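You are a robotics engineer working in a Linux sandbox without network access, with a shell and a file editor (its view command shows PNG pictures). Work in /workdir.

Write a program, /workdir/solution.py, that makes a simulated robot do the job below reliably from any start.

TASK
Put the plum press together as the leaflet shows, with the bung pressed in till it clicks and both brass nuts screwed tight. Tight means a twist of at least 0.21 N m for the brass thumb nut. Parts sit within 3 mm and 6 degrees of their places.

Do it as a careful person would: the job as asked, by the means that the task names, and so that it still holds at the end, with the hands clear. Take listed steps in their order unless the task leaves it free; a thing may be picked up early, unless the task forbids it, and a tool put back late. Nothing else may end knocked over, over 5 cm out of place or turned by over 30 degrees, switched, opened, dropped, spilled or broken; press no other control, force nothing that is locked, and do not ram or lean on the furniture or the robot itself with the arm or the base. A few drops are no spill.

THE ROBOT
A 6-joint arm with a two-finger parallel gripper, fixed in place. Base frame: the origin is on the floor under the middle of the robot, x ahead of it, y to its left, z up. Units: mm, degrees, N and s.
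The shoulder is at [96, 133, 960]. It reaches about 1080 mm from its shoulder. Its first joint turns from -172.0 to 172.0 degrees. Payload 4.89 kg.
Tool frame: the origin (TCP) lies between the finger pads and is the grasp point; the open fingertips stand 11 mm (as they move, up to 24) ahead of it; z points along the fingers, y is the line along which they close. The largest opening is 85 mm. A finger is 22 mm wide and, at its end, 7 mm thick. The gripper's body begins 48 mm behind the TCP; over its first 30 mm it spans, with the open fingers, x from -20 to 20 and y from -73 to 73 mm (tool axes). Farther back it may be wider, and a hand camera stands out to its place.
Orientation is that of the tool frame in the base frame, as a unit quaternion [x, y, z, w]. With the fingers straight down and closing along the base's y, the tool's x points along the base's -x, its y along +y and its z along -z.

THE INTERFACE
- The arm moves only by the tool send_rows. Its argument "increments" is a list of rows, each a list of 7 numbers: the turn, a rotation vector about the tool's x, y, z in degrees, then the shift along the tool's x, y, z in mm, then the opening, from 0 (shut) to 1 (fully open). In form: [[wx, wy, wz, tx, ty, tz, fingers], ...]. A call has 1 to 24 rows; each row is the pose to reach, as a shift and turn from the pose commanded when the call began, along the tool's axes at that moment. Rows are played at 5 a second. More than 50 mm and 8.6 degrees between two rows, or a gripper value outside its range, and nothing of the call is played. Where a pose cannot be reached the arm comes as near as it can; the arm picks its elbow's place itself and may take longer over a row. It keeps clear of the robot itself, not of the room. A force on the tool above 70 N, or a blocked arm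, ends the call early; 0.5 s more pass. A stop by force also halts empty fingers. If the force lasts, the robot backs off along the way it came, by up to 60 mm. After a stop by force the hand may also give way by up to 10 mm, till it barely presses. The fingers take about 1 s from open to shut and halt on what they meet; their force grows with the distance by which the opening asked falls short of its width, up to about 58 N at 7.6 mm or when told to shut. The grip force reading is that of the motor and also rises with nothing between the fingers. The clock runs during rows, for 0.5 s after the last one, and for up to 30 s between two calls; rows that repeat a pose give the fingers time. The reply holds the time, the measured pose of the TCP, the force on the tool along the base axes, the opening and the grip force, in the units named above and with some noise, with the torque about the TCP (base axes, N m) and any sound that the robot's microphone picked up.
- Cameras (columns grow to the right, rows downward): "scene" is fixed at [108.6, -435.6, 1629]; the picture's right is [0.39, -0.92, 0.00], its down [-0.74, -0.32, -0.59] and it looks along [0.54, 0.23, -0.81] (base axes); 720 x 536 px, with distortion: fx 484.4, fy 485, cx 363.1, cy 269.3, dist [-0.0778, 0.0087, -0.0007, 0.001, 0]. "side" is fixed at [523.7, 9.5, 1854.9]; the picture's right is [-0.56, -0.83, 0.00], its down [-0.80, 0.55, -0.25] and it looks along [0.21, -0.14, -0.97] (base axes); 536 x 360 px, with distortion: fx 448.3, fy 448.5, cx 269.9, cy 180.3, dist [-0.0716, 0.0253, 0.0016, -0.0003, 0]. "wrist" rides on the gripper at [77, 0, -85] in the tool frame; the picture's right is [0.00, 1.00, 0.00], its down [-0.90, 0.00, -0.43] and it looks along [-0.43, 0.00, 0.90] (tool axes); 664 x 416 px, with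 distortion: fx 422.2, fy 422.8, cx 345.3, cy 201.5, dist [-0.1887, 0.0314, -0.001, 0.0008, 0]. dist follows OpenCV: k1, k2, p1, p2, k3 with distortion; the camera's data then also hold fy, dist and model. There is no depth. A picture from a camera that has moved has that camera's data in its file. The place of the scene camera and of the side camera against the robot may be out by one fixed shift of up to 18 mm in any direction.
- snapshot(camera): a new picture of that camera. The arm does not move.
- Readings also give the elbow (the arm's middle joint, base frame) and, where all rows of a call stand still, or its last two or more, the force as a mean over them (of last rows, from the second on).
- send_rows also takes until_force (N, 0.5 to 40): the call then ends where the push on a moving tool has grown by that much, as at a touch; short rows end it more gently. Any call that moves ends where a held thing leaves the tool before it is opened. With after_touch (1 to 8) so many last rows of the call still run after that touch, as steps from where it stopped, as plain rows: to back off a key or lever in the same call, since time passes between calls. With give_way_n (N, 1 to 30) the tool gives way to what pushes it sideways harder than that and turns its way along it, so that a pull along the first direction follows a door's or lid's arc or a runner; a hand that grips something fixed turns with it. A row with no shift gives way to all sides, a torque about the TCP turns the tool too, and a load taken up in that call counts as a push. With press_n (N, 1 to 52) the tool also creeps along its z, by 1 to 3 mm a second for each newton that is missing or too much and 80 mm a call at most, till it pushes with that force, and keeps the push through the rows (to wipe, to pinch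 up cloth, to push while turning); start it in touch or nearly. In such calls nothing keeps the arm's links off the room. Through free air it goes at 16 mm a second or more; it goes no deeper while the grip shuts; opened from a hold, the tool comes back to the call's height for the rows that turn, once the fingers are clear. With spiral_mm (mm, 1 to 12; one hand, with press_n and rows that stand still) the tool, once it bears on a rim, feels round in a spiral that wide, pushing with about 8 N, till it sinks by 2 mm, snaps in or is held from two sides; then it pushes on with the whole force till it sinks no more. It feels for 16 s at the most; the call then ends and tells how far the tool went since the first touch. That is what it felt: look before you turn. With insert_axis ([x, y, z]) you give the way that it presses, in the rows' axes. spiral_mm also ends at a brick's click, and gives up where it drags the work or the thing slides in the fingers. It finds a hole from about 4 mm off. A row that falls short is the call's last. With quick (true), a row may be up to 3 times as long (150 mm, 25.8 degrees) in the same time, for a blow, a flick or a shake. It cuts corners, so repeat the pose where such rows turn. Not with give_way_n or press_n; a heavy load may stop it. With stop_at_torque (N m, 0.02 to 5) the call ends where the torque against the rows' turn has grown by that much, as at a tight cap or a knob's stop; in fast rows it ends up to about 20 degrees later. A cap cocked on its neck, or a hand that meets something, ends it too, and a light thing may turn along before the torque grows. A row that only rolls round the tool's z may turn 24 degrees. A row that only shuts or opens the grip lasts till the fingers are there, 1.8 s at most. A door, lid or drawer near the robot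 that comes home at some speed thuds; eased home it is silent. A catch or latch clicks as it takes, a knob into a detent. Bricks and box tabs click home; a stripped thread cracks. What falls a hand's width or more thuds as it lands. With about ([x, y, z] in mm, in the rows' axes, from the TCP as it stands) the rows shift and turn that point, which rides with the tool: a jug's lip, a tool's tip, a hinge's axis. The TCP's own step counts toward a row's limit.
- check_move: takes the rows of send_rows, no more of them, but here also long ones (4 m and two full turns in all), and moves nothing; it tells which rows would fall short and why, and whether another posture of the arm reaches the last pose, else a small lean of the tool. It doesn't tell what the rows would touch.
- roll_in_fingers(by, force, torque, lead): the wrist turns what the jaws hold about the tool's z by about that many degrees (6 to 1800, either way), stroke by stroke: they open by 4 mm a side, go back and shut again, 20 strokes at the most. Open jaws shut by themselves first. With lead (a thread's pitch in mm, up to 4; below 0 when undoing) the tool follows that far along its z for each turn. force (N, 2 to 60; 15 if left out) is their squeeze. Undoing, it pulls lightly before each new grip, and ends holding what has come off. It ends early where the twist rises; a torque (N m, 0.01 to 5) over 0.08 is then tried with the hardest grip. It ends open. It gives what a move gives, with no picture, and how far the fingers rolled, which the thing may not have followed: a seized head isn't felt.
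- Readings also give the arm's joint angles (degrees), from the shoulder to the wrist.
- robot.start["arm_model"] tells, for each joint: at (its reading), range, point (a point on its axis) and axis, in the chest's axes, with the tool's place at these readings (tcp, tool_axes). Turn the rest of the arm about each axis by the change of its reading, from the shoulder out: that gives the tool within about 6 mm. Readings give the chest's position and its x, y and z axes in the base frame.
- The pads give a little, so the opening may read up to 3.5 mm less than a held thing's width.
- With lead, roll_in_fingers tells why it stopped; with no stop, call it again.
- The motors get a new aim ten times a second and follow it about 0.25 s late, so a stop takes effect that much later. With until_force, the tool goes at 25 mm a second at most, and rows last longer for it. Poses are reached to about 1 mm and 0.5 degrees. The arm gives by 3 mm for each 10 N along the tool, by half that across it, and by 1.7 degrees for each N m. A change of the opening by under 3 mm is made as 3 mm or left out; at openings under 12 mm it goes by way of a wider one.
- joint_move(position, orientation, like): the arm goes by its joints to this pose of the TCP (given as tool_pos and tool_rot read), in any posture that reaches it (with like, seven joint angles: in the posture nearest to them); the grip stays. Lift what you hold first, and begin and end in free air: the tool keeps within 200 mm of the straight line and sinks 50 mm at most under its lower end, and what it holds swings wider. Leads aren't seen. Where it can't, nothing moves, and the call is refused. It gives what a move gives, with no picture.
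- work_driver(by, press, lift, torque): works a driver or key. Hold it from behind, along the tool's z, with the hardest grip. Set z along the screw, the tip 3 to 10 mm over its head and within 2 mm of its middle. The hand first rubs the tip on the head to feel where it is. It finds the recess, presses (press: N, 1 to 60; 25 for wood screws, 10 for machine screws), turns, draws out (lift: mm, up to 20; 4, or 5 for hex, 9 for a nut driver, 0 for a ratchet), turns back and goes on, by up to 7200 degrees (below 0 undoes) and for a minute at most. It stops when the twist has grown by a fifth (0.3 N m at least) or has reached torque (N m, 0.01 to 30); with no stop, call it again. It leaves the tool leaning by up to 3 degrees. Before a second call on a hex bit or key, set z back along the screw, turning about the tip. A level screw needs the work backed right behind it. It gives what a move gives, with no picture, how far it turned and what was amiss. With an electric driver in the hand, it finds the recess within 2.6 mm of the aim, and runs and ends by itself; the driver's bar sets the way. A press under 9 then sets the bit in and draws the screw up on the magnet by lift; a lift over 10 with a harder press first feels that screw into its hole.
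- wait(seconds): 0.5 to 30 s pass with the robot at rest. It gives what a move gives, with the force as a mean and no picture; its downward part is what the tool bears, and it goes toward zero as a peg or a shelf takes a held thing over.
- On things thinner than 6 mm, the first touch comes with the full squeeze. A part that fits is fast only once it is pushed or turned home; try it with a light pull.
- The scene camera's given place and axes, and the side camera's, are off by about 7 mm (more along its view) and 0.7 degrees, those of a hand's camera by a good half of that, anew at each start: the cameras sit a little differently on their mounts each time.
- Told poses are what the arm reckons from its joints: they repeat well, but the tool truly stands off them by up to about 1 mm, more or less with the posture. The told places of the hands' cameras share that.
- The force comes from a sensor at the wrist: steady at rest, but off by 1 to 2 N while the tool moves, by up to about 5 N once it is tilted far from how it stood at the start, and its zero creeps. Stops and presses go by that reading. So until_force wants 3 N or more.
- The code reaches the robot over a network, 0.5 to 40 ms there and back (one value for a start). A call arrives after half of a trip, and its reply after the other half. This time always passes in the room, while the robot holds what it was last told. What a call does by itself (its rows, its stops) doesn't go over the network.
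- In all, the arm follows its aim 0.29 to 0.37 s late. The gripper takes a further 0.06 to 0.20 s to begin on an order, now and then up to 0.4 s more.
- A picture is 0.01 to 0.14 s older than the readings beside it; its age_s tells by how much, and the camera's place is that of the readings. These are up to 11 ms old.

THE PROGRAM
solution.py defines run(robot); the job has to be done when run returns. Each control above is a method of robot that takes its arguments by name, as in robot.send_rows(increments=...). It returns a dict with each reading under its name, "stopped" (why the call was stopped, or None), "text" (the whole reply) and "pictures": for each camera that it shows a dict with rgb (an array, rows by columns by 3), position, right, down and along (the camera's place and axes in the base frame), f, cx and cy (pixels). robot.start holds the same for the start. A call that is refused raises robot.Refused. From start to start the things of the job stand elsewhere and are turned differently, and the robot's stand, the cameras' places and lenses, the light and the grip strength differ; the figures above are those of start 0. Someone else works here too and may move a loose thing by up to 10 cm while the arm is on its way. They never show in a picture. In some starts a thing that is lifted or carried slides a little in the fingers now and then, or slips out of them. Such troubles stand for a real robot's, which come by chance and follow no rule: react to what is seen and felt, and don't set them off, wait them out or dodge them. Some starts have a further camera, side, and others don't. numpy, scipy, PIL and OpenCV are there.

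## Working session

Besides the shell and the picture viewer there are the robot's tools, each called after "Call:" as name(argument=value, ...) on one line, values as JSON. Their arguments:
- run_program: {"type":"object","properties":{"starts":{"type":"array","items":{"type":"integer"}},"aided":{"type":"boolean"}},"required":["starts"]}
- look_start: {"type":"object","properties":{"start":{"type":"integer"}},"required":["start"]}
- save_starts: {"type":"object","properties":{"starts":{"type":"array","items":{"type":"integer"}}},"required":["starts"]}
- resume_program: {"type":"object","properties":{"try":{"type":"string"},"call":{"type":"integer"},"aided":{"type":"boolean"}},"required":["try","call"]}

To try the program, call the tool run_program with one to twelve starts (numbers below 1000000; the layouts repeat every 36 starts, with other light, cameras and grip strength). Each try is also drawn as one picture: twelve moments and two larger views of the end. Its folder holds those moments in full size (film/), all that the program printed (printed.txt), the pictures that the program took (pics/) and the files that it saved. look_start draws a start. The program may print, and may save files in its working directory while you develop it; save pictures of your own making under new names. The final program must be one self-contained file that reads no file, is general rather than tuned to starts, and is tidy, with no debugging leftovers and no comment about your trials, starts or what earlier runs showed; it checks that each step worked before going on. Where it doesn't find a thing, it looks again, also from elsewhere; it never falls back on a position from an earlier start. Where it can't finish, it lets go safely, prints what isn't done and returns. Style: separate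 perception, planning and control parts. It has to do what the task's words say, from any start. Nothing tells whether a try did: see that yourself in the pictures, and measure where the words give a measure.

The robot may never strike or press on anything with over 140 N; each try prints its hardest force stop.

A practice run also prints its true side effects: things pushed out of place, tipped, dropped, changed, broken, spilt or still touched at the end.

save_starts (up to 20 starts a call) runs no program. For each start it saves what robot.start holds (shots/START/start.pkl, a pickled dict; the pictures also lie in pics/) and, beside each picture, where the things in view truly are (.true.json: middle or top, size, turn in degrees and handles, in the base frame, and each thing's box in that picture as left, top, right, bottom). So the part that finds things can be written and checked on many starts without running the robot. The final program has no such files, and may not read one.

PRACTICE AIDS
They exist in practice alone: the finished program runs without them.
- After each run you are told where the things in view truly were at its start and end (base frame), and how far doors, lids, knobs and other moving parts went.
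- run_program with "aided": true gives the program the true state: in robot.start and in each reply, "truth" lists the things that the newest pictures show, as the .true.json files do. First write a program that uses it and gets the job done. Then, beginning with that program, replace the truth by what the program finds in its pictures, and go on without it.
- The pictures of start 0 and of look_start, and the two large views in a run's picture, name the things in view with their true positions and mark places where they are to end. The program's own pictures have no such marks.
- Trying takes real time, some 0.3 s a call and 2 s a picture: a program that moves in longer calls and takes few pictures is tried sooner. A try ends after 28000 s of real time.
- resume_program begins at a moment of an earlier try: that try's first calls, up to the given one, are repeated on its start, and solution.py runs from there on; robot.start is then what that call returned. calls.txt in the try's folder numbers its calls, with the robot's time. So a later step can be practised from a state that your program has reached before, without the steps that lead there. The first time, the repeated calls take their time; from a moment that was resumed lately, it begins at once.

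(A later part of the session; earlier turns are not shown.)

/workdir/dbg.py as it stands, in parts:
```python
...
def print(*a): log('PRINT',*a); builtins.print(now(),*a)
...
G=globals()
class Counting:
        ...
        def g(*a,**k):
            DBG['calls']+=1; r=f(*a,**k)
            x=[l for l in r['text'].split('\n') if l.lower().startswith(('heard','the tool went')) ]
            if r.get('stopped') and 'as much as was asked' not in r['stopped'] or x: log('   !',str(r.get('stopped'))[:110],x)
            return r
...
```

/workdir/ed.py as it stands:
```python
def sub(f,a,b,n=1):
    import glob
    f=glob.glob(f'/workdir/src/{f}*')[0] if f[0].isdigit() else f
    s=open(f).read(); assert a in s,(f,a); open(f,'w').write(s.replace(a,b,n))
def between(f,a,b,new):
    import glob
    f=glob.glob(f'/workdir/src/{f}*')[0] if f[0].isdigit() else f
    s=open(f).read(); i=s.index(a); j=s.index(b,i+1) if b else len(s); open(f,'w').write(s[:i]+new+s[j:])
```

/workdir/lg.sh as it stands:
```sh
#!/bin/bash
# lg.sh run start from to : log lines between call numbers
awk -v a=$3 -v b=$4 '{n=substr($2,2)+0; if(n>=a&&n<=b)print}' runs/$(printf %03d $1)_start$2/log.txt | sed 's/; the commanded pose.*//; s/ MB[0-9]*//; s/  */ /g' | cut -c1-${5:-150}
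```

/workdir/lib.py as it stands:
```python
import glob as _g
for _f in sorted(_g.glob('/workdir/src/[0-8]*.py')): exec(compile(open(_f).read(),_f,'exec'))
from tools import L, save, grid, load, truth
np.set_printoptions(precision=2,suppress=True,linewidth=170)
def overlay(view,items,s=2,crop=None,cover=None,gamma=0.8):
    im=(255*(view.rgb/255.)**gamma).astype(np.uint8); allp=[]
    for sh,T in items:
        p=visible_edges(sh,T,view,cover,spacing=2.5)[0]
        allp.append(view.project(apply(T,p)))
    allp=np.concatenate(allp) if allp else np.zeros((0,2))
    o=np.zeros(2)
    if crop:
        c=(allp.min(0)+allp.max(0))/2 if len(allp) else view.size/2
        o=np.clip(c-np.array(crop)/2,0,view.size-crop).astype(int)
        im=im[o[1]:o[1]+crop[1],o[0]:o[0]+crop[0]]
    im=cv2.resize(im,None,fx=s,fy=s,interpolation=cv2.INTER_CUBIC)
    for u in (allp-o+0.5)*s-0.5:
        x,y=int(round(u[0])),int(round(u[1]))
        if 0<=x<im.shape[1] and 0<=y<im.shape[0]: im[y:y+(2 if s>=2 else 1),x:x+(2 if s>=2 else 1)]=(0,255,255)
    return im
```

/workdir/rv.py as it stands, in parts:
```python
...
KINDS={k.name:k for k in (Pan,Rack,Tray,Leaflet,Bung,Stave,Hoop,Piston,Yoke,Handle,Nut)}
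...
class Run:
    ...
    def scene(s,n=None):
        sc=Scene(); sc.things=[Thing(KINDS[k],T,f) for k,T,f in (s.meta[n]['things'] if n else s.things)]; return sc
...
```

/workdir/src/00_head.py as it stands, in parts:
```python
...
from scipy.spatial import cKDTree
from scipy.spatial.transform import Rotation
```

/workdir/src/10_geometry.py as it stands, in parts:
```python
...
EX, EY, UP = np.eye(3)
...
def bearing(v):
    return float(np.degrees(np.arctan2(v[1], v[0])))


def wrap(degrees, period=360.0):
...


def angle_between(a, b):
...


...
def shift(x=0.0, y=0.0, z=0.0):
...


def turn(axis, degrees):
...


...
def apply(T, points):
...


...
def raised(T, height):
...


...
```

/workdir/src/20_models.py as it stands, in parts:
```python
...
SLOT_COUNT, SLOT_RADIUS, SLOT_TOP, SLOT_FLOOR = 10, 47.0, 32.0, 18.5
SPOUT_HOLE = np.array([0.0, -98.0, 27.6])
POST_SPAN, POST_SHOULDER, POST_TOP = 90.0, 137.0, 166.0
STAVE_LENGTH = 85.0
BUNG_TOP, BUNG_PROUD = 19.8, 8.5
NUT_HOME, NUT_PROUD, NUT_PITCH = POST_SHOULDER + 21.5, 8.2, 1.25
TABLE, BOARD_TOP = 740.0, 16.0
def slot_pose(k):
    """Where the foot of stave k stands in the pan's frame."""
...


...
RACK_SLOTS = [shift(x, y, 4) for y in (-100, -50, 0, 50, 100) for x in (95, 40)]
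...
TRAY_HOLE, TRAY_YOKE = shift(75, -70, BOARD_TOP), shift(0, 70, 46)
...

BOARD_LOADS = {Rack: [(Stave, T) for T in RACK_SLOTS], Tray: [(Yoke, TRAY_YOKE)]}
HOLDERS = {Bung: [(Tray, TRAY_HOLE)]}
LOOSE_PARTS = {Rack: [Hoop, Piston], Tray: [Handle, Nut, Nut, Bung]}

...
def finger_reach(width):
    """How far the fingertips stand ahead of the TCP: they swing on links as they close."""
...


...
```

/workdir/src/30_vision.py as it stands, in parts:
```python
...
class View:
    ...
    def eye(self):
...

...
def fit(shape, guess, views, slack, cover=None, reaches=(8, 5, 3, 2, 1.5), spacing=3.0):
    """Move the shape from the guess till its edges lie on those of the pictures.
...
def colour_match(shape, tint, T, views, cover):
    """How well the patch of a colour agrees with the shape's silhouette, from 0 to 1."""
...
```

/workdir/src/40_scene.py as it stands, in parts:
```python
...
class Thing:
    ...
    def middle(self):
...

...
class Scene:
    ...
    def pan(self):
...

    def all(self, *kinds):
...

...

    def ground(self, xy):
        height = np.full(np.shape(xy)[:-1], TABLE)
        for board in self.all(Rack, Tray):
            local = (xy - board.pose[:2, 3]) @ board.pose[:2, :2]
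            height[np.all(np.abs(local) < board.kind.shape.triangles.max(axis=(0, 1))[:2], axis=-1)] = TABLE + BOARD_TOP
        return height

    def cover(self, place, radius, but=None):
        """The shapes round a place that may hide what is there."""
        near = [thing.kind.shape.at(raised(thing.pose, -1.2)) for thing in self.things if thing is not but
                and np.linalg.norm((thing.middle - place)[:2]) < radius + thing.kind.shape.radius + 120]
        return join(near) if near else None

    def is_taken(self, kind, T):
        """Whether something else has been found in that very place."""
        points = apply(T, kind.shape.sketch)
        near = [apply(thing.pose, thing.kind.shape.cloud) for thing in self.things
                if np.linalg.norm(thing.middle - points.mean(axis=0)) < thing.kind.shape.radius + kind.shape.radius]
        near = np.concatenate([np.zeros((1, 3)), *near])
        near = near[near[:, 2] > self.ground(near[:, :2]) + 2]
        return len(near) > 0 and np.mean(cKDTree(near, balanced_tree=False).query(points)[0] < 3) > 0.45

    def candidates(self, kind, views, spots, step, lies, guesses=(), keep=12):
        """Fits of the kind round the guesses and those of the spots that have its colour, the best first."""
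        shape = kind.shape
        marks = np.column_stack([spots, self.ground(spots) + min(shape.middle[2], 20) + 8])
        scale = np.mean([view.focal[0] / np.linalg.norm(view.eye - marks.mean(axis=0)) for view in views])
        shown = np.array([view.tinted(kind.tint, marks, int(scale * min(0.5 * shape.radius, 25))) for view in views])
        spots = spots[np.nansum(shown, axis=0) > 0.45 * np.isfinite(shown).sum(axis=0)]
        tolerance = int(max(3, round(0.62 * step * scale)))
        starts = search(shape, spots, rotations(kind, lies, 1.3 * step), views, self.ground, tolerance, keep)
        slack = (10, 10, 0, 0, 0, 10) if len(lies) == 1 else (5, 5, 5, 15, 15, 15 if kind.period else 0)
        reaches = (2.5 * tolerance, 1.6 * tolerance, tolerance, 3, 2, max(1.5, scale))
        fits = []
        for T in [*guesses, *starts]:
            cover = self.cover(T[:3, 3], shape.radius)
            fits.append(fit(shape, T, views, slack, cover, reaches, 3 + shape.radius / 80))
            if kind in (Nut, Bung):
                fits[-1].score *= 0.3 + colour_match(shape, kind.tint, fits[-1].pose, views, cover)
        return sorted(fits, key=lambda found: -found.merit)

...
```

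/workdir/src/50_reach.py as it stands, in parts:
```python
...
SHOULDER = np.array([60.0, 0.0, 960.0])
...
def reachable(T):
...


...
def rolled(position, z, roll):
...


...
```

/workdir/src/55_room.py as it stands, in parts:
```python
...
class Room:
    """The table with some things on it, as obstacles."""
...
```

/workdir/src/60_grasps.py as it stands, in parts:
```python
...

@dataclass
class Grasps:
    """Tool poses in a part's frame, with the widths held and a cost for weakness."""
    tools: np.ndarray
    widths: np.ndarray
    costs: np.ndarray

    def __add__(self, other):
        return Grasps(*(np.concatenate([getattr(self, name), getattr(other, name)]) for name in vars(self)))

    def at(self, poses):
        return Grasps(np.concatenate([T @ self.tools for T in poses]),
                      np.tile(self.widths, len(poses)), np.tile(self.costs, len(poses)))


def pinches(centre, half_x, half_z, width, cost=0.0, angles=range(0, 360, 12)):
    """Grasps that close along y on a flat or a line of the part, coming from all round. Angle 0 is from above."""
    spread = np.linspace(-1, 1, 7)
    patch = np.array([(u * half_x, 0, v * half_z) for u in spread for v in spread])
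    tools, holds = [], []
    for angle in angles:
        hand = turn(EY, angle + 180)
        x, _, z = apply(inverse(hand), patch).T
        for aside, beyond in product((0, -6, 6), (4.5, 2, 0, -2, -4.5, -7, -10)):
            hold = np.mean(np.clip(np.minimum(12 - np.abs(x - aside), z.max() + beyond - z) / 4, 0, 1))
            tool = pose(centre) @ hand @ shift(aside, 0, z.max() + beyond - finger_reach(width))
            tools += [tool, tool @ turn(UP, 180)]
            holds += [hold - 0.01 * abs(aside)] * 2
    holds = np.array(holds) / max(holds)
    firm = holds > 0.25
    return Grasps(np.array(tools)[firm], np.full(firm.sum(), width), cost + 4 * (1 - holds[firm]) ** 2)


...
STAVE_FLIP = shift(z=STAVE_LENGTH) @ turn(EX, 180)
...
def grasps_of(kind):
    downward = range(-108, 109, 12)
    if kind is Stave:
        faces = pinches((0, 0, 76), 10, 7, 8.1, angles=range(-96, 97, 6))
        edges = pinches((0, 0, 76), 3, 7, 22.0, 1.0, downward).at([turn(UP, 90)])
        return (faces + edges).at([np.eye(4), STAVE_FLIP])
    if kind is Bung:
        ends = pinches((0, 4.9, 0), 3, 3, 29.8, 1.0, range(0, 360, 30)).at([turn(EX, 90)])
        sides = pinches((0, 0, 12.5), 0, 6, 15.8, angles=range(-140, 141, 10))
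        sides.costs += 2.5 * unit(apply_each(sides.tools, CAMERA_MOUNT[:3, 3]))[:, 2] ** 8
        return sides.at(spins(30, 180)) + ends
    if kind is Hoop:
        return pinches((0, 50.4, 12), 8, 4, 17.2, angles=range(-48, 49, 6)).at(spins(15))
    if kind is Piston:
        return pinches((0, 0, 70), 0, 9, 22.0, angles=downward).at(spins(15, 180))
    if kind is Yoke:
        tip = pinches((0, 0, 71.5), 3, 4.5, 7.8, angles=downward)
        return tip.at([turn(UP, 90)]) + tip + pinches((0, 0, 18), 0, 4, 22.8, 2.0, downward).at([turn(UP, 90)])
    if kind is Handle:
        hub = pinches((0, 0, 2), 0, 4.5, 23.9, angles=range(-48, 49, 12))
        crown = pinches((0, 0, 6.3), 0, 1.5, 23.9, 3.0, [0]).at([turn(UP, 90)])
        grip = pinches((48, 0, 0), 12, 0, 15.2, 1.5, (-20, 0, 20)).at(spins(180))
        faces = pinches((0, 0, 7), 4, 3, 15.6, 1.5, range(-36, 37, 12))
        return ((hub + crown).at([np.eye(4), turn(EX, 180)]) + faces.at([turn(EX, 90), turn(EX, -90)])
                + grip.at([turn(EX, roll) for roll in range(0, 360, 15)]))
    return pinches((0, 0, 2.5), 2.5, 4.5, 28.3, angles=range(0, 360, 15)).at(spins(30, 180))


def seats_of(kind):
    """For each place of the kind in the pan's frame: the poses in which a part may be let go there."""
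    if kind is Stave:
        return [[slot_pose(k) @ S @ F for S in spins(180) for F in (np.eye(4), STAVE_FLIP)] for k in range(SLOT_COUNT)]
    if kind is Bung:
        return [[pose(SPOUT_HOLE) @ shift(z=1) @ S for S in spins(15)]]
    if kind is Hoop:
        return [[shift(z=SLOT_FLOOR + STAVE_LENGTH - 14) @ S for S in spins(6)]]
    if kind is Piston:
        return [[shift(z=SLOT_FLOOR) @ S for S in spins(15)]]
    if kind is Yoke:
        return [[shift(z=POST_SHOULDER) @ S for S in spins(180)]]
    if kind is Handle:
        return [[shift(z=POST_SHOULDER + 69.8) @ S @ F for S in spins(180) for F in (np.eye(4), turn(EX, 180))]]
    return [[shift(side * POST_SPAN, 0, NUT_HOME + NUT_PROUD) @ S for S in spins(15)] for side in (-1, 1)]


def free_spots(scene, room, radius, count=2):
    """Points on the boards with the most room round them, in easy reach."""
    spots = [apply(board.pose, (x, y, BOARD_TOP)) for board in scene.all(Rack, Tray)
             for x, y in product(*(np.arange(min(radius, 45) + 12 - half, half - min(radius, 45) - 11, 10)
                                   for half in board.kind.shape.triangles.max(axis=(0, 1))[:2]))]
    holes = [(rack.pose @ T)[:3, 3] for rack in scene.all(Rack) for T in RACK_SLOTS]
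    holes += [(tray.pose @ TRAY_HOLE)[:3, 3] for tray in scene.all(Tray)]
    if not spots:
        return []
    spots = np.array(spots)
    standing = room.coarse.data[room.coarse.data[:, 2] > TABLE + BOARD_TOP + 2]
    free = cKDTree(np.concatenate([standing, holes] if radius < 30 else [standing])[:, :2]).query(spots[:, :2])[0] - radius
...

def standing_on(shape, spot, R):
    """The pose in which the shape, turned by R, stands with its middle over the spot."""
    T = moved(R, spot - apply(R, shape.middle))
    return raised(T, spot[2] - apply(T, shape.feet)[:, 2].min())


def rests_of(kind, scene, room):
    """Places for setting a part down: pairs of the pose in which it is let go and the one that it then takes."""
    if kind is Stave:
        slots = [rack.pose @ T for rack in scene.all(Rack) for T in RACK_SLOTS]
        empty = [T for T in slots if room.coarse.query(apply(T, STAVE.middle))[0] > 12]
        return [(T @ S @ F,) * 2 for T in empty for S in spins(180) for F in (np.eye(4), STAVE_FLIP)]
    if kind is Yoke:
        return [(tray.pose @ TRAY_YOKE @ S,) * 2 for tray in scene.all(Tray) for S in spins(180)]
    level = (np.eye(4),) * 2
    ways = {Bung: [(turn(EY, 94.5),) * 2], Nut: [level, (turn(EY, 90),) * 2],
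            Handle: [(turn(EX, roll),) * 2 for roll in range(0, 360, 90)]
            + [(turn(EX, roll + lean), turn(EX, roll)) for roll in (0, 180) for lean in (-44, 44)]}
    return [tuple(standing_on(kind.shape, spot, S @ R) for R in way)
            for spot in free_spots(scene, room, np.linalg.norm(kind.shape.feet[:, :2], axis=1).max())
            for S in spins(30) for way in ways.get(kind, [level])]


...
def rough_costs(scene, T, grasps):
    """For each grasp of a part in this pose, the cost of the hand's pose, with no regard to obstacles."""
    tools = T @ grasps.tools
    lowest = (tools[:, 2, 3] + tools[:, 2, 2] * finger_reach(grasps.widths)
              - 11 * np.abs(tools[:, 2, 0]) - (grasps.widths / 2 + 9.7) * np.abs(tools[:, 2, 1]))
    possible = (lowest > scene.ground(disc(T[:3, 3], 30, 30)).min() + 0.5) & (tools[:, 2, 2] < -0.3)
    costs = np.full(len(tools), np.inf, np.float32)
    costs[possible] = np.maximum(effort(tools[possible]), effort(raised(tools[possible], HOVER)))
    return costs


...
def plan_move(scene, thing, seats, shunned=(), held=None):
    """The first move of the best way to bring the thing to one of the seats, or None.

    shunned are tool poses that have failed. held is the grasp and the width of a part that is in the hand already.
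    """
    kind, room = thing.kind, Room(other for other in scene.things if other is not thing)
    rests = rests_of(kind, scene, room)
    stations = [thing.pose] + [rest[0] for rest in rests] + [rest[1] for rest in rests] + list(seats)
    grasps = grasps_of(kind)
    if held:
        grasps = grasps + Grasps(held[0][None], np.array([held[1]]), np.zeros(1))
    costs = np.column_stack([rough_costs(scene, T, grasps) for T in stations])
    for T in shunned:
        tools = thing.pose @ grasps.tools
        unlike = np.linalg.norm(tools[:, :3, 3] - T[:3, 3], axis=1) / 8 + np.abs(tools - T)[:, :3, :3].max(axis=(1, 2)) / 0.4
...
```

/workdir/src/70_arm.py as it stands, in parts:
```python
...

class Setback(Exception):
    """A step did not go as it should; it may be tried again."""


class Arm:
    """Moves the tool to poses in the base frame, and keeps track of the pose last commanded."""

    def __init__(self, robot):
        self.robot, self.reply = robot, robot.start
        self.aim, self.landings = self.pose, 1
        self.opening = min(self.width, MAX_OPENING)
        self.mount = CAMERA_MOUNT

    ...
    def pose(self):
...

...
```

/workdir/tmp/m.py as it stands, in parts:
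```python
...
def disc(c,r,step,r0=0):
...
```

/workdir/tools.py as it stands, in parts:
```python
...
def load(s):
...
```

```bash
cd /workdir; ./lg.sh 17 9 488 640 200; sed -n 495,500p runs/017_start9/calls.txt
```

```text
 887.3 #488 check nut v 488 0.70 n137 [ 0.2 0.7 0.6 -0.6 -0.3 -0.1]
 887.3 #488 PLAN handle [ 598. -595. 748.] t1 seat None w24 lean 1/0 acc 0.0/0.0 6s
 899.3 #492 check handle v 492 0.63 n357 [ 0.3 -0.3 0.1 -0.2 -0. -0. ]
 904.3 #495 grip w 23.6 F [ 0. -0.4 0.2]
 905.7 #497 ! stopped in row 15: the held thing left the tool
 909.4 #497 PRINT Setback: the arm was stopped: stopped in row 15: the held thing left the tool
 920.3 #504 cand handle v 500,502,504 (0.14 n100 748.6 -286.3 777.3 y-74 t94) (0.22 n34 756.6 -284.1 758.0 y101 t90) (0.12 n92 762.4 -297.1 770.8 y-89 t26) 2.1s
 929.5 #510 cand handle v 506,508,510 (0.20 n151 663.1 -288.9 759.3 y102 t87) (0.23 n89 665.9 -299.7 751.2 y104 t89) (0.19 n137 666.8 -355.2 776.6 y-73 t29) 14.5s
 951.6 #516 cand handle v 512,514,516 (0.15 n192 668.5 -347.0 752.4 y-82 t88) (0.13 n221 666.4 -347.4 754.7 y95 t94) (0.13 n169 669.7 -350.1 747.0 y97 t2) 3.1s
 963.5 #522 cand handle v 518,520,522 (0.13 n451 751.6 -468.5 751.2 y-152 t72) (0.12 n460 751.7 -468.5 751.5 y28 t108) (0.12 n465 751.5 -467.9 746.1 y26 t2) 2.4s
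 975.4 #528 cand handle v 524,526,528 (0.14 n263 666.3 -305.1 762.9 y88 t86) (0.13 n172 668.9 -296.6 757.0 y-72 t96) (0.12 n194 665.8 -304.0 749.1 y109 t96) 2.4s
 987.2 #534 cand handle v 530,532,534 (0.16 n148 804.5 -335.9 775.7 y-112 t94) (0.20 n77 813.2 -309.1 773.1 y-116 t81) (0.14 n184 752.3 -364.3 773.4 y7 t90) 11.4s
1009.4 #540 cand handle v 536,538,540 (0.11 n187 798.2 -345.9 756.0 y20 t10) (0.11 n217 795.2 -344.8 771.1 y-152 t33) (0.11 n176 790.3 -337.3 749.7 y53 t90) 2.6s
1023.5 #547 cand handle v 542,544,547 (0.06 n253 813.4 -309.8 776.4 y-116 t83) 0.1s
1033.9 #553 cand handle v 549,551,553 (0.18 n82 747.0 -350.1 748.7 y5 t86) (0.12 n381 749.5 -363.7 775.0 y11 t89) (0.18 n73 748.1 -350.1 749.0 y-177 t93) 2.4s
1046.7 #559 cand handle v 555,557,559 (0.48 n217 719.8 -488.2 748.7 y28 t3) (0.39 n208 719.7 -488.0 749.3 y-152 t80) (0.37 n213 719.8 -488.0 749.2 y28 t102) 28.8s
1084.1 #565 cand handle v 561,563,565 (0.58 n488 720.1 -488.6 747.6 y27 t1) (0.45 n476 720.1 -488.5 747.7 y27 t107) (0.45 n473 720.1 -488.6 747.7 y-153 t71) 2.6s
1084.1 #565 PLAN handle [ 720. -489. 748.] t1 seat 0 w24 lean 1/0 acc 0.0/0.0 0s
1090.1 #568 check handle v 568 0.64 n356 [-0.4 -0.1 -0.3 0.1 0.2 -0. ]
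1095.5 #571 grip w 23.6 F [ 0.1 -0.4 0. ]
1101.3 #574 held handle v 574 0.62 n361 [ 0.5 0.2 -0.6 -0.8 0.7 0.2] w23.6
1101.3 #574 pan v 574 0.56 n834 [0.4 0.6] -0.2
1104.1 #577 held handle v 577 0.63 n362 [ 0. 0.1 0. -0.3 -0.1 0.1] w23.6
1104.1 #577 pan v 577 0.56 n882 [0.1 0.1] -0.0
1107.5 #579 touch [-0.5 0.8 3.6] F [0.2 0. 0.4]
1110.2 #582 check handle v 582 0.64 n341 [-0.2 0.6 0.2 -0.2 0.2 0. ]
495 904.3 s send_rows
496 905.7 s send_rows
497 909.4 s send_rows
498 911.6 s send_rows
499 915.3 s send_rows
500 915.3 s snapshot
```

```bash
cd /workdir; export OMP_NUM_THREADS=1; python rv.py 17 9 500 502 506 508 -r -o a
```

```text
(no output)
```

View /workdir/tmp/a.png

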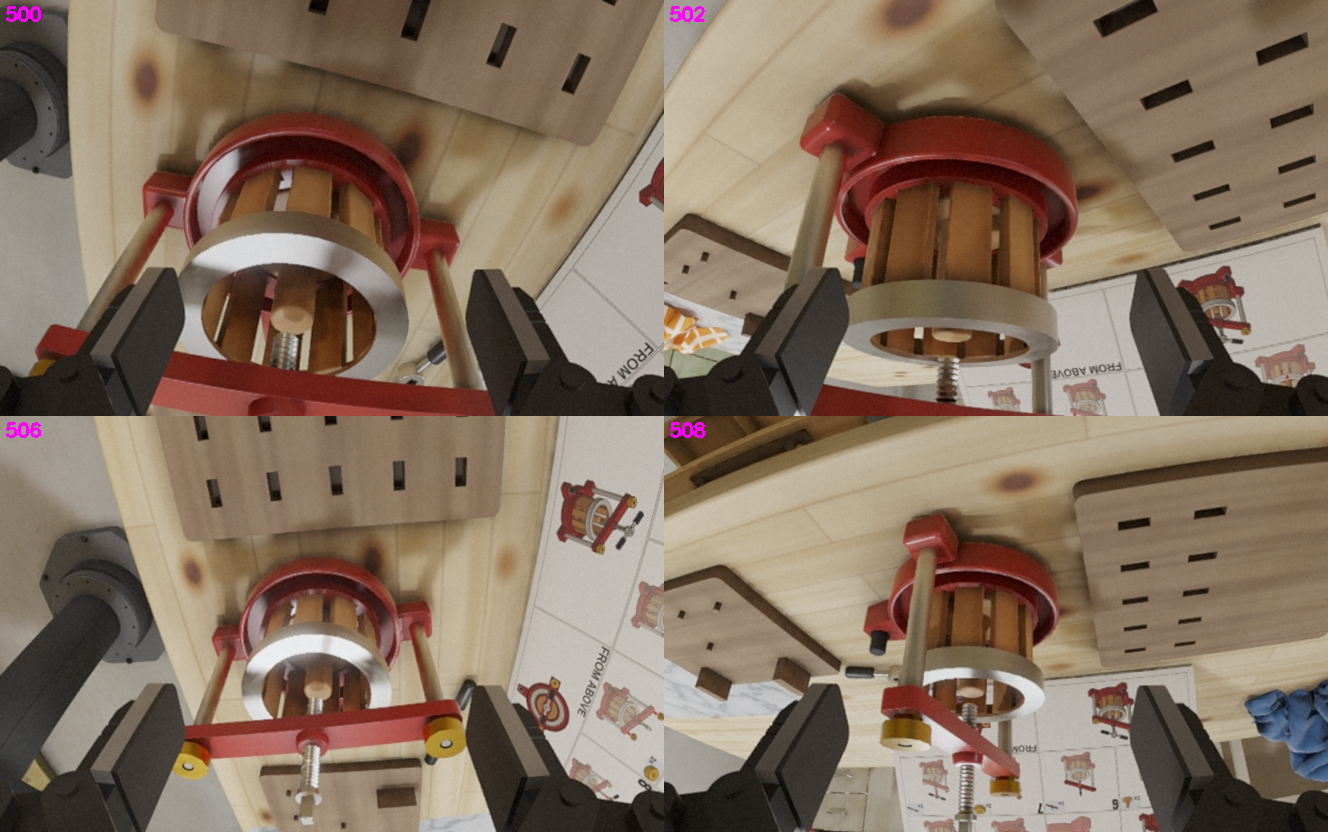

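```bash
cd /workdir; export OMP_NUM_THREADS=1; cat > tmp/moved.py <<'E'
import sys; sys.path.insert(0,'/workdir')
from rv import *
import glob
def chk(run,st):
    r=Run(run,st); tr={}
    for f in glob.glob(f'shots/{st%36}/pics/*.true.json'):
        d=json.load(open(f)); d=d if isinstance(d,list) else d.get('things',d)
        for x in d: tr[(x['name'],tuple(np.round(np.array(x.get('middle',x.get('top')))/4)))]=x
    n=min([c for c,m in r.meta.items() if m['hold']] or [max(r.meta)]); sc=r.scene(n); out=[]
    for (name,_),x in tr.items():
        k=[k for k in KINDS if k in name.split()[-1]]
        if not k or k[0] in('leaflet',): continue
        p=np.array(x.get('middle',x.get('top'))); d=min([np.linalg.norm((t.middle-p)[:2]) for t in sc.all(KINDS[k[0]])] or [999])
        if d>(5 if k[0]!='pan' else 8): out.append((name,p,round(d)))
    print(st,len(tr),out)
for st in sys.argv[2:]: chk(int(sys.argv[1]),int(st))
E
python tmp/moved.py 17 0 1 3 4 5 6 7 9 2>&1 | tail -12
cat > tmp/t.py <<'E'
import sys; sys.path.insert(0,'/workdir')
from rv import *
r=Run(17,3); sc=r.scene(413)
print([(t.kind.name,np.round(t.middle)) for t in sc.things if t.kind in (Pan,Tray,Rack,Nut)])
E
python tmp/t.py; python rv.py 17 3 407 409 -r -o a
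```

```text
Traceback (most recent call last):
  File "/workdir/tmp/moved.py", line 16, in <module>
    for st in sys.argv[2:]: chk(int(sys.argv[1]),int(st))
                            ~~~^^^^^^^^^^^^^^^^^^^^^^^^^^
  File "/workdir/tmp/moved.py", line 8, in chk
    for x in d: tr[(x['name'],tuple(np.round(np.array(x.get('middle',x.get('top')))/4)))]=x
                                             ~~~~~~~~~~~~~~~~~~~~~~~~~~~~~~~~~~~~~~^~
TypeError: unsupported operand type(s) for /: 'NoneType' and 'int'
[('pan', array([ 709., -289.,  823.])), ('rack', array([883., -35., 748.])), ('tray', array([ 459., -416.,  763.])), ('nut', array([ 413., -285.,  748.])), ('nut', array([ 572., -212.,  747.]))]
```

View /workdir/tmp/a.png

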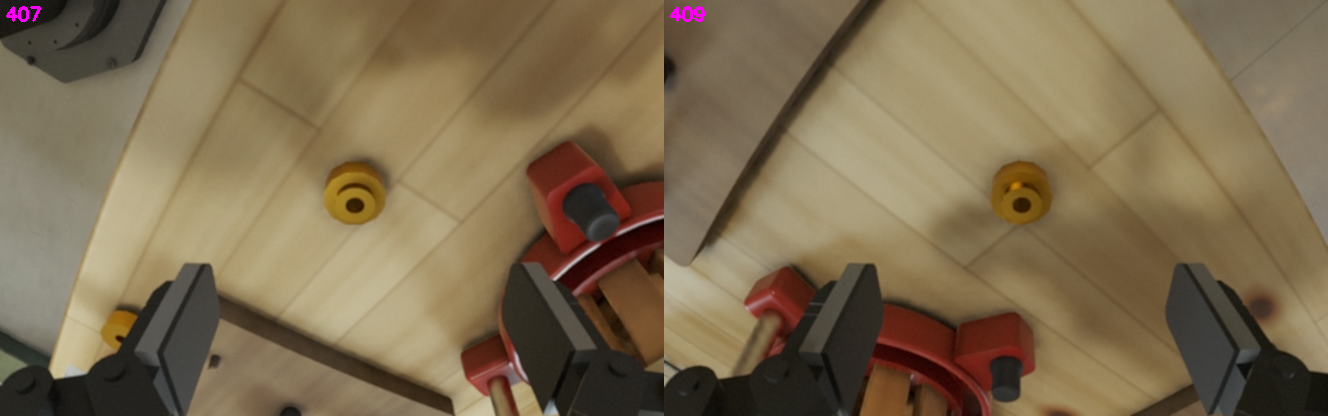

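```bash
cd /workdir; export OMP_NUM_THREADS=1; python -c "
import json;d=json.load(open('shots/0/pics/'+[f for f in __import__('os').listdir('shots/0/pics') if 'true' in f][0]));print(str(d)[:700])"
cat > tmp/t.py <<'E'
import sys; sys.path.insert(0,'/workdir')
from rv import *
r=Run(17,3); sc=r.scene(413); nut=sc.all(Nut)[-1]; print(nut.pose.round(2))
room=Room(o for o in sc.things if o is not nut); rests=rests_of(Nut,sc,room); g=grasps_of(Nut)
print(len(rests),len(g.costs))
c0=rough_costs(sc,nut.pose,g); 
ang=np.round(np.degrees(np.arccos(np.clip(-g.tools[:,2,2],-1,1))))
print('take',np.unique(ang[np.isfinite(c0)],return_counts=True))
for k in (0,1):
    c=np.min([rough_costs(sc,x[0],g) for x in rests[k::2]],axis=0); print('rest',k,np.unique(ang[np.isfinite(c)],return_counts=True))
E
python tmp/t.py
```

```text
{'time_s': 0.0, 'things': [{'name': 'plum press pan', 'centre': [694.0, -183.0, 823.0], 'size': [212.0, 188.0, 166.0], 'yaw': -130.0, 'tilt': 0, 'foot_top_z': [740.0, 906.0], 'box': [15, 138, 256, 369]}, {'name': 'press stave', 'centre': [812.0, 33.0, 786.0], 'size': [22.0, 8.0, 85.0], 'yaw': -130.0, 'tilt': 0, 'foot_top_z': [744.0, 829.0], 'box': [362, 292, 384, 349]}, {'name': 'press stave', 'centre': [776.0, -9.0, 786.0], 'size': [22.0, 8.0, 85.0], 'yaw': -130.0, 'tilt': 0, 'foot_top_z': [744.0, 829.0], 'box': [323, 267, 344, 324]}, {'name': 'press stave', 'centre': [850.0, 1.0, 786.0], 'size': [22.0, 8.0, 85.0], 'yaw': -130.0, 'tilt': 0, 'foot_top_z': [744.0, 829.0], 'box': [335, 320, 35
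[[  -1.      0.     -0.    571.68]
 [   0.      1.     -0.01 -211.88]
 [   0.     -0.01   -1.    747.42]
 [   0.      0.      0.      1.  ]]
48 3768
take (array([150., 165., 180.]), array([21, 66, 44]))
rest 0 (array([ 0., 15., 30., 45., 60.]), array([156, 264, 192, 120,  96]))
rest 1 (array([ 30.,  45.,  60.,  75.,  90., 105., 120., 135., 150.]), array([18, 16, 20, 24, 24, 24, 20, 16, 18]))
```

```bash
cd /workdir; export OMP_NUM_THREADS=1; sed -i "s/x.get('middle',x.get('top'))/x.get('centre',x.get('top',[0,0,0]))/g" tmp/moved.py; python tmp/moved.py 17 0 1 3 4 5 6 7 9 2>&1 | tail -12
cat >> tmp/t.py <<'E'
import lib
old=lib.plan_move.__globals__['access']; G=lib.plan_move.__globals__
from collections import Counter
C=Counter()
def acc(room,part,T,w):
    a=old(room,part,T,w); C[tuple(np.round(T[:3,3]/60).astype(int)*60),round(angle_between(T[:3,2],-UP)),np.isfinite(a.cost)]+=1; return a
G['access']=acc
print(plan_move(sc,nut,[sc.pan.pose@T for p in seats_of(Nut) for T in p]))
for k,v in C.items(): print(*map(str,np.array(k[0]).tolist()),k[1:],v)
print(np.unique(ang,return_counts=True))
E
python tmp/t.py | tail -20
```

```text
0 16 []
1 16 []
3 16 []
4 16 []
5 16 []
6 16 []
7 16 []
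9 16 []
[[  -1.      0.     -0.    571.68]
 [   0.      1.     -0.01 -211.88]
 [   0.     -0.01   -1.    747.42]
 [   0.      0.      0.      1.  ]]
48 3768
take (array([150., 165., 180.]), array([21, 66, 44]))
rest 0 (array([ 0., 15., 30., 45., 60.]), array([156, 264, 192, 120,  96]))
rest 1 (array([ 30.,  45.,  60.,  75.,  90., 105., 120., 135., 150.]), array([18, 16, 20, 24, 24, 24, 20, 16, 18]))
None
(array([  0.,  15.,  30.,  45.,  60.,  75.,  90., 105., 120., 135., 150., 165., 180.]), array([156, 360, 360, 312, 288, 288, 240, 288, 288, 312, 360, 360, 156]))
```

```bash
cd /workdir; cp -r src tmp/src_ctx4; cat > tmp/e1.py <<'E'
import sys; sys.path.insert(0,'/workdir')
from ed import *
# ---- models
sub('20','BUNG_TOP, BUNG_PROUD = 19.8, 8.5','BUNG_PROUD = 8.5')
between('20','BOARD_LOADS =','LOOSE_PARTS','''PLACES = {Bung: [pose(SPOUT_HOLE) @ shift(z=1)],
          Stave: [slot_pose(k) for k in range(SLOT_COUNT)],
          Hoop: [shift(z=SLOT_FLOOR + STAVE_LENGTH - 14)],
          Piston: [shift(z=SLOT_FLOOR)],
          Yoke: [shift(z=POST_SHOULDER)],
          Nut: [shift(side * POST_SPAN, 0, NUT_HOME + NUT_PROUD) for side in (-1, 1)],
          Handle: [shift(z=POST_SHOULDER + 69.8)]}
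BOARD_LOADS = {Rack: [(Stave, T) for T in RACK_SLOTS], Tray: [(Yoke, TRAY_YOKE)]}
HOLDERS = {Bung: [(Tray, TRAY_HOLE)], Stave: [(Rack, T) for T in RACK_SLOTS], Yoke: [(Tray, TRAY_YOKE)]}
''')
# ---- scene
between('40','    def ground(self, xy):','    def cover(','''    def level(self, xy, inset=0.0):
        """The height of the table or the board at these points."""
        height = np.full(np.shape(xy)[:-1], TABLE)
        for board in self.all(Rack, Tray):
            local = (xy - board.pose[:2, 3]) @ board.pose[:2, :2]
            half = board.kind.shape.triangles.max(axis=(0, 1))[:2]
            height[np.all(np.abs(local) < half - inset, axis=-1)] = TABLE + BOARD_TOP
        return height

    def ground(self, xy):
        """The same, with the pan as something that a part may lie on."""
        height = self.level(xy)
        for pan, (radius, top) in product(self.all(Pan), ((70, SLOT_TOP), (36, SLOT_FLOOR))):
            height[np.linalg.norm(xy - pan.pose[:2, 3], axis=-1) < radius] = TABLE + top
        return height

    def sockets(self, kind):
        """The poses in which a part of the kind is held by a board."""
        return [board.pose @ T for holder, T in HOLDERS.get(kind, ()) for board in self.all(holder)]

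    def is_sunk(self, kind, T):
        """Whether the pose lies deeper in the table or a board than a part can."""
        feet = apply(T, kind.shape.feet)
        socketed = any(np.linalg.norm((S[:3, 3] - apply(T, kind.shape.middle))[:2]) < 20 for S in self.sockets(kind))
        return np.max((TABLE if socketed else self.level(feet[:, :2], 4.0)) - feet[:, 2]) > 2.5

''')
sub('40','''            fits.append(fit(shape, T, views, slack, cover, reaches, 3 + shape.radius / 80))
            if kind in (Nut, Bung):
                fits[-1].score *= 0.3 + colour_match(shape, kind.tint, fits[-1].pose, views, cover)
''','''            found = fit(shape, T, views, slack, cover, reaches, 3 + shape.radius / 80)
            if kind in (Nut, Bung):
                found.score *= 0.3 + colour_match(shape, kind.tint, found.pose, views, cover)
            if kind in PLACES and self.is_sunk(kind, found.pose):
                found.score *= 0.75
            fits.append(found)
''')
sub('40','near = near[near[:, 2] > self.ground(near[:, :2]) + 2]','near = near[near[:, 2] > self.level(near[:, :2]) + 2]')
# ---- grasps
sub('60','product((0, -6, 6), (4.5, 2, 0, -2, -4.5, -7, -10))','product((0, -5.5, 5.5), (4.5, 2, 0, -2, -4.5, -7, -10))')
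sub('60','firm = holds > 0.25','firm = holds > 0.15')
sub('60','''        return pinches((0, 0, 70), 0, 9, 22.0, angles=downward).at(spins(15, 180))''',
'''        return (pinches((0, 0, 70), 0, 9, 22.0, angles=downward).at(spins(15, 180))
                + pinches((0, 0, 50), 0, 9, 22.0, 1.0, range(-72, 73, 12)).at(spins(30, 180)))''')
sub('60','''        return tip.at([turn(UP, 90)]) + tip + pinches((0, 0, 18), 0, 4, 22.8, 2.0, downward).at([turn(UP, 90)])''',
'''        lower = pinches((0, 0, 18), 0, 4, 22.8, 2.0, downward) + pinches((0, 0, 42), 0, 9, 11.4, 1.5, downward)
        return (tip + lower).at([turn(UP, 90)]) + tip''')
between('60','def seats_of(kind):','def standing_on','''def seats_of(kind):
    """For each place of the kind in the pan's frame: the poses in which a part may be let go there."""
    flips = [np.eye(4)] + {Stave: [STAVE_FLIP], Handle: [turn(EX, 180)]}.get(kind, [])
    step = kind.period or (6 if kind is Hoop else 15)
    return [[T @ S @ F for S in spins(step) for F in flips] for T in PLACES[kind]]


def free_spots(scene, room, thing, count=2):
    """Points on the boards with room round them for the part, near to it and in easy reach."""
    feet = thing.kind.shape.feet
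    radius = np.linalg.norm(feet[:, :2], axis=1).max()
    spots = np.array([apply(board.pose, (x, y, BOARD_TOP)) for board in scene.all(Rack, Tray)
                      for reach in [board.kind.shape.triangles.max(axis=(0, 1))[:2] - min(radius, 45) - 12]
                      for x, y in product(*(np.arange(-half, half + 1, 10) for half in reach))])
    in_the_way = room.coarse.data[room.coarse.data[:, 2] > TABLE + BOARD_TOP + 2]
    if radius < 30:
        in_the_way = np.concatenate([in_the_way, [T[:3, 3] for T in scene.sockets(Stave) + scene.sockets(Bung)]])
    free = cKDTree(in_the_way[:, :2]).query(spots[:, :2])[0] - radius
    merit = (np.where(free > 6, np.minimum(free, 40), -np.inf) - 0.04 * np.linalg.norm(spots - thing.middle, axis=1)
             - 0.3 * np.maximum(np.linalg.norm(spots - SHOULDER, axis=1) - 830, 0))
    chosen = []
    while len(chosen) < count and np.isfinite(merit.max()):
        chosen.append(spots[np.argmax(merit)])
        merit[np.linalg.norm(spots - chosen[-1], axis=1) < 70] = -np.inf
    return chosen


''')
between('60','def rests_of(','@dataclass\nclass Access','''def rests_of(scene, room, thing):
    """Places for setting a part down: pairs of the pose in which it is let go and the one that it then takes."""
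    kind = thing.kind
    if kind in (Stave, Yoke):
        empty = [T for T in scene.sockets(kind) if room.coarse.query(apply(T, kind.shape.middle))[0] > 12]
        flips = [np.eye(4), STAVE_FLIP] if kind is Stave else [np.eye(4)]
        return [(T @ S @ F,) * 2 for T in empty for S in spins(180) for F in flips]
    level = (np.eye(4),) * 2
    ways = {Bung: [(turn(EY, 94.5) @ S,) * 2 for S in spins(90)],
            Nut: [level, (turn(EY, 180),) * 2] + [(turn(EY, 90) @ S,) * 2 for S in spins(60)],
            Handle: [(turn(EX, roll),) * 2 for roll in range(0, 360, 90)]
            + [(turn(EX, roll + lean), turn(EX, roll)) for roll in (0, 180) for lean in (-44, 44)]}
    return [tuple(standing_on(kind.shape, spot, S @ R) for R in way)
            for spot in free_spots(scene, room, thing) for S in spins(30) for way in ways.get(kind, [level])]


''')
sub('60','rests = rests_of(kind, scene, room)','rests = rests_of(scene, room, thing)')
sub('60','scene.ground(disc(T[:3, 3], 30, 30))','scene.level(disc(T[:3, 3], 30, 30))')
open('/workdir/src/60_grasps.py','a').write('''

@dataclass
class Stroke:
    """How the hand turns a nut: round this point of its axis, in this attitude, by span degrees at a time."""
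    home: np.ndarray
    attitude: np.ndarray
    span: float
    fast_step: float

    def tool(self, height, angle):
        """The tool's pose for the nut this high over its home, at this clockwise angle from the stroke's middle."""
        return raised(pose(self.home), height - 2.5) @ turn(UP, -angle) @ self.attitude @ shift(z=-finger_reach(28))

    def angle_of(self, T):
        return wrap(bearing(self.attitude[:3, 1]) - bearing(T[:3, 1]))

    def turned(self, T, angle):
        return pose(self.home) @ turn(UP, -angle) @ pose(-self.home) @ T


def plan_stroke(home):
    """The hand points straight down if it reaches so far; else it leans back, and turns in shorter strokes."""
    for roll, lean, span, fast_step in ((-7.5, 0, 285, 22), (0, 7, 130, 8), (0, 13, 90, 8)):
        attitude = pose(rotation=(rolled(home, -UP, roll) @ turn(EY, -lean))[:3, :3])
        stroke = Stroke(home, attitude, span, fast_step)
        if all(reachable(stroke.tool(NUT_PROUD + 25, side * span / 2)) for side in (-1, 1)):
            return stroke
    raise Setback("a nut is out of reach")
''')
between('70','class Setback','class Arm','')
sub('00','from scipy.spatial.transform import Rotation\n','''from scipy.spatial.transform import Rotation


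class Setback(Exception):
    """A step did not go as it should; it may be tried again."""
''')
E
python tmp/e1.py; sed -n 1,200p lib.py | head -30; cat tmp/m.py | head -20; ls tmp/all*.pkl | wc -l
```

```text
import glob as _g
for _f in sorted(_g.glob('/workdir/src/[0-8]*.py')): exec(compile(open(_f).read(),_f,'exec'))
from tools import L, save, grid, load, truth
np.set_printoptions(precision=2,suppress=True,linewidth=170)
def overlay(view,items,s=2,crop=None,cover=None,gamma=0.8):
    im=(255*(view.rgb/255.)**gamma).astype(np.uint8); allp=[]
    for sh,T in items:
        p=visible_edges(sh,T,view,cover,spacing=2.5)[0]
        allp.append(view.project(apply(T,p)))
    allp=np.concatenate(allp) if allp else np.zeros((0,2))
    o=np.zeros(2)
    if crop:
        c=(allp.min(0)+allp.max(0))/2 if len(allp) else view.size/2
        o=np.clip(c-np.array(crop)/2,0,view.size-crop).astype(int)
        im=im[o[1]:o[1]+crop[1],o[0]:o[0]+crop[0]]
    im=cv2.resize(im,None,fx=s,fy=s,interpolation=cv2.INTER_CUBIC)
    for u in (allp-o+0.5)*s-0.5:
        x,y=int(round(u[0])),int(round(u[1]))
        if 0<=x<im.shape[1] and 0<=y<im.shape[0]: im[y:y+(2 if s>=2 else 1),x:x+(2 if s>=2 else 1)]=(0,255,255)
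    return im
import sys; sys.path.insert(0,'/workdir')
from lib import *
exec(open('/workdir/rig.py').read())
M0=NOM@twist([-1.61,1.06,10.73,-0.19,-0.08,0.22])
def V(n,run=6): return mkv(L(run,n),M0)
def vortho(v,T,w,h,s=2,z=0):
    X,Y=np.meshgrid(np.arange(int(w*s))/s-w/2,h/2-np.arange(int(h*s))/s)
    P=apply(T,np.stack([X,Y,0*X+z],-1)); uv=v.project(P)
    im=cv2.remap(v.rgb,uv[...,0].astype(np.float32),uv[...,1].astype(np.float32),cv2.INTER_CUBIC)
    return (255*(im/255.)**0.7).astype(np.uint8)
def ticks(im,w,h,s=2,step=20):
    im=im.copy()
    for x in range(-int(w/2)//step*step,int(w/2),step):
        for y in range(-int(h/2)//step*step,int(h/2),step):
            u,v=int((x+w/2)*s),int((h/2-y)*s)
            if 0<=u<im.shape[1] and 0<=v<im.shape[0]: cv2.circle(im,(u,v),2 if (x%100==0 and y%100==0) else 1,(255,0,255) if x*y==0 else (0,255,255),-1)
    return im
from tools import LS
import pickle,time,glob
def DS(s,run=None):
6
```

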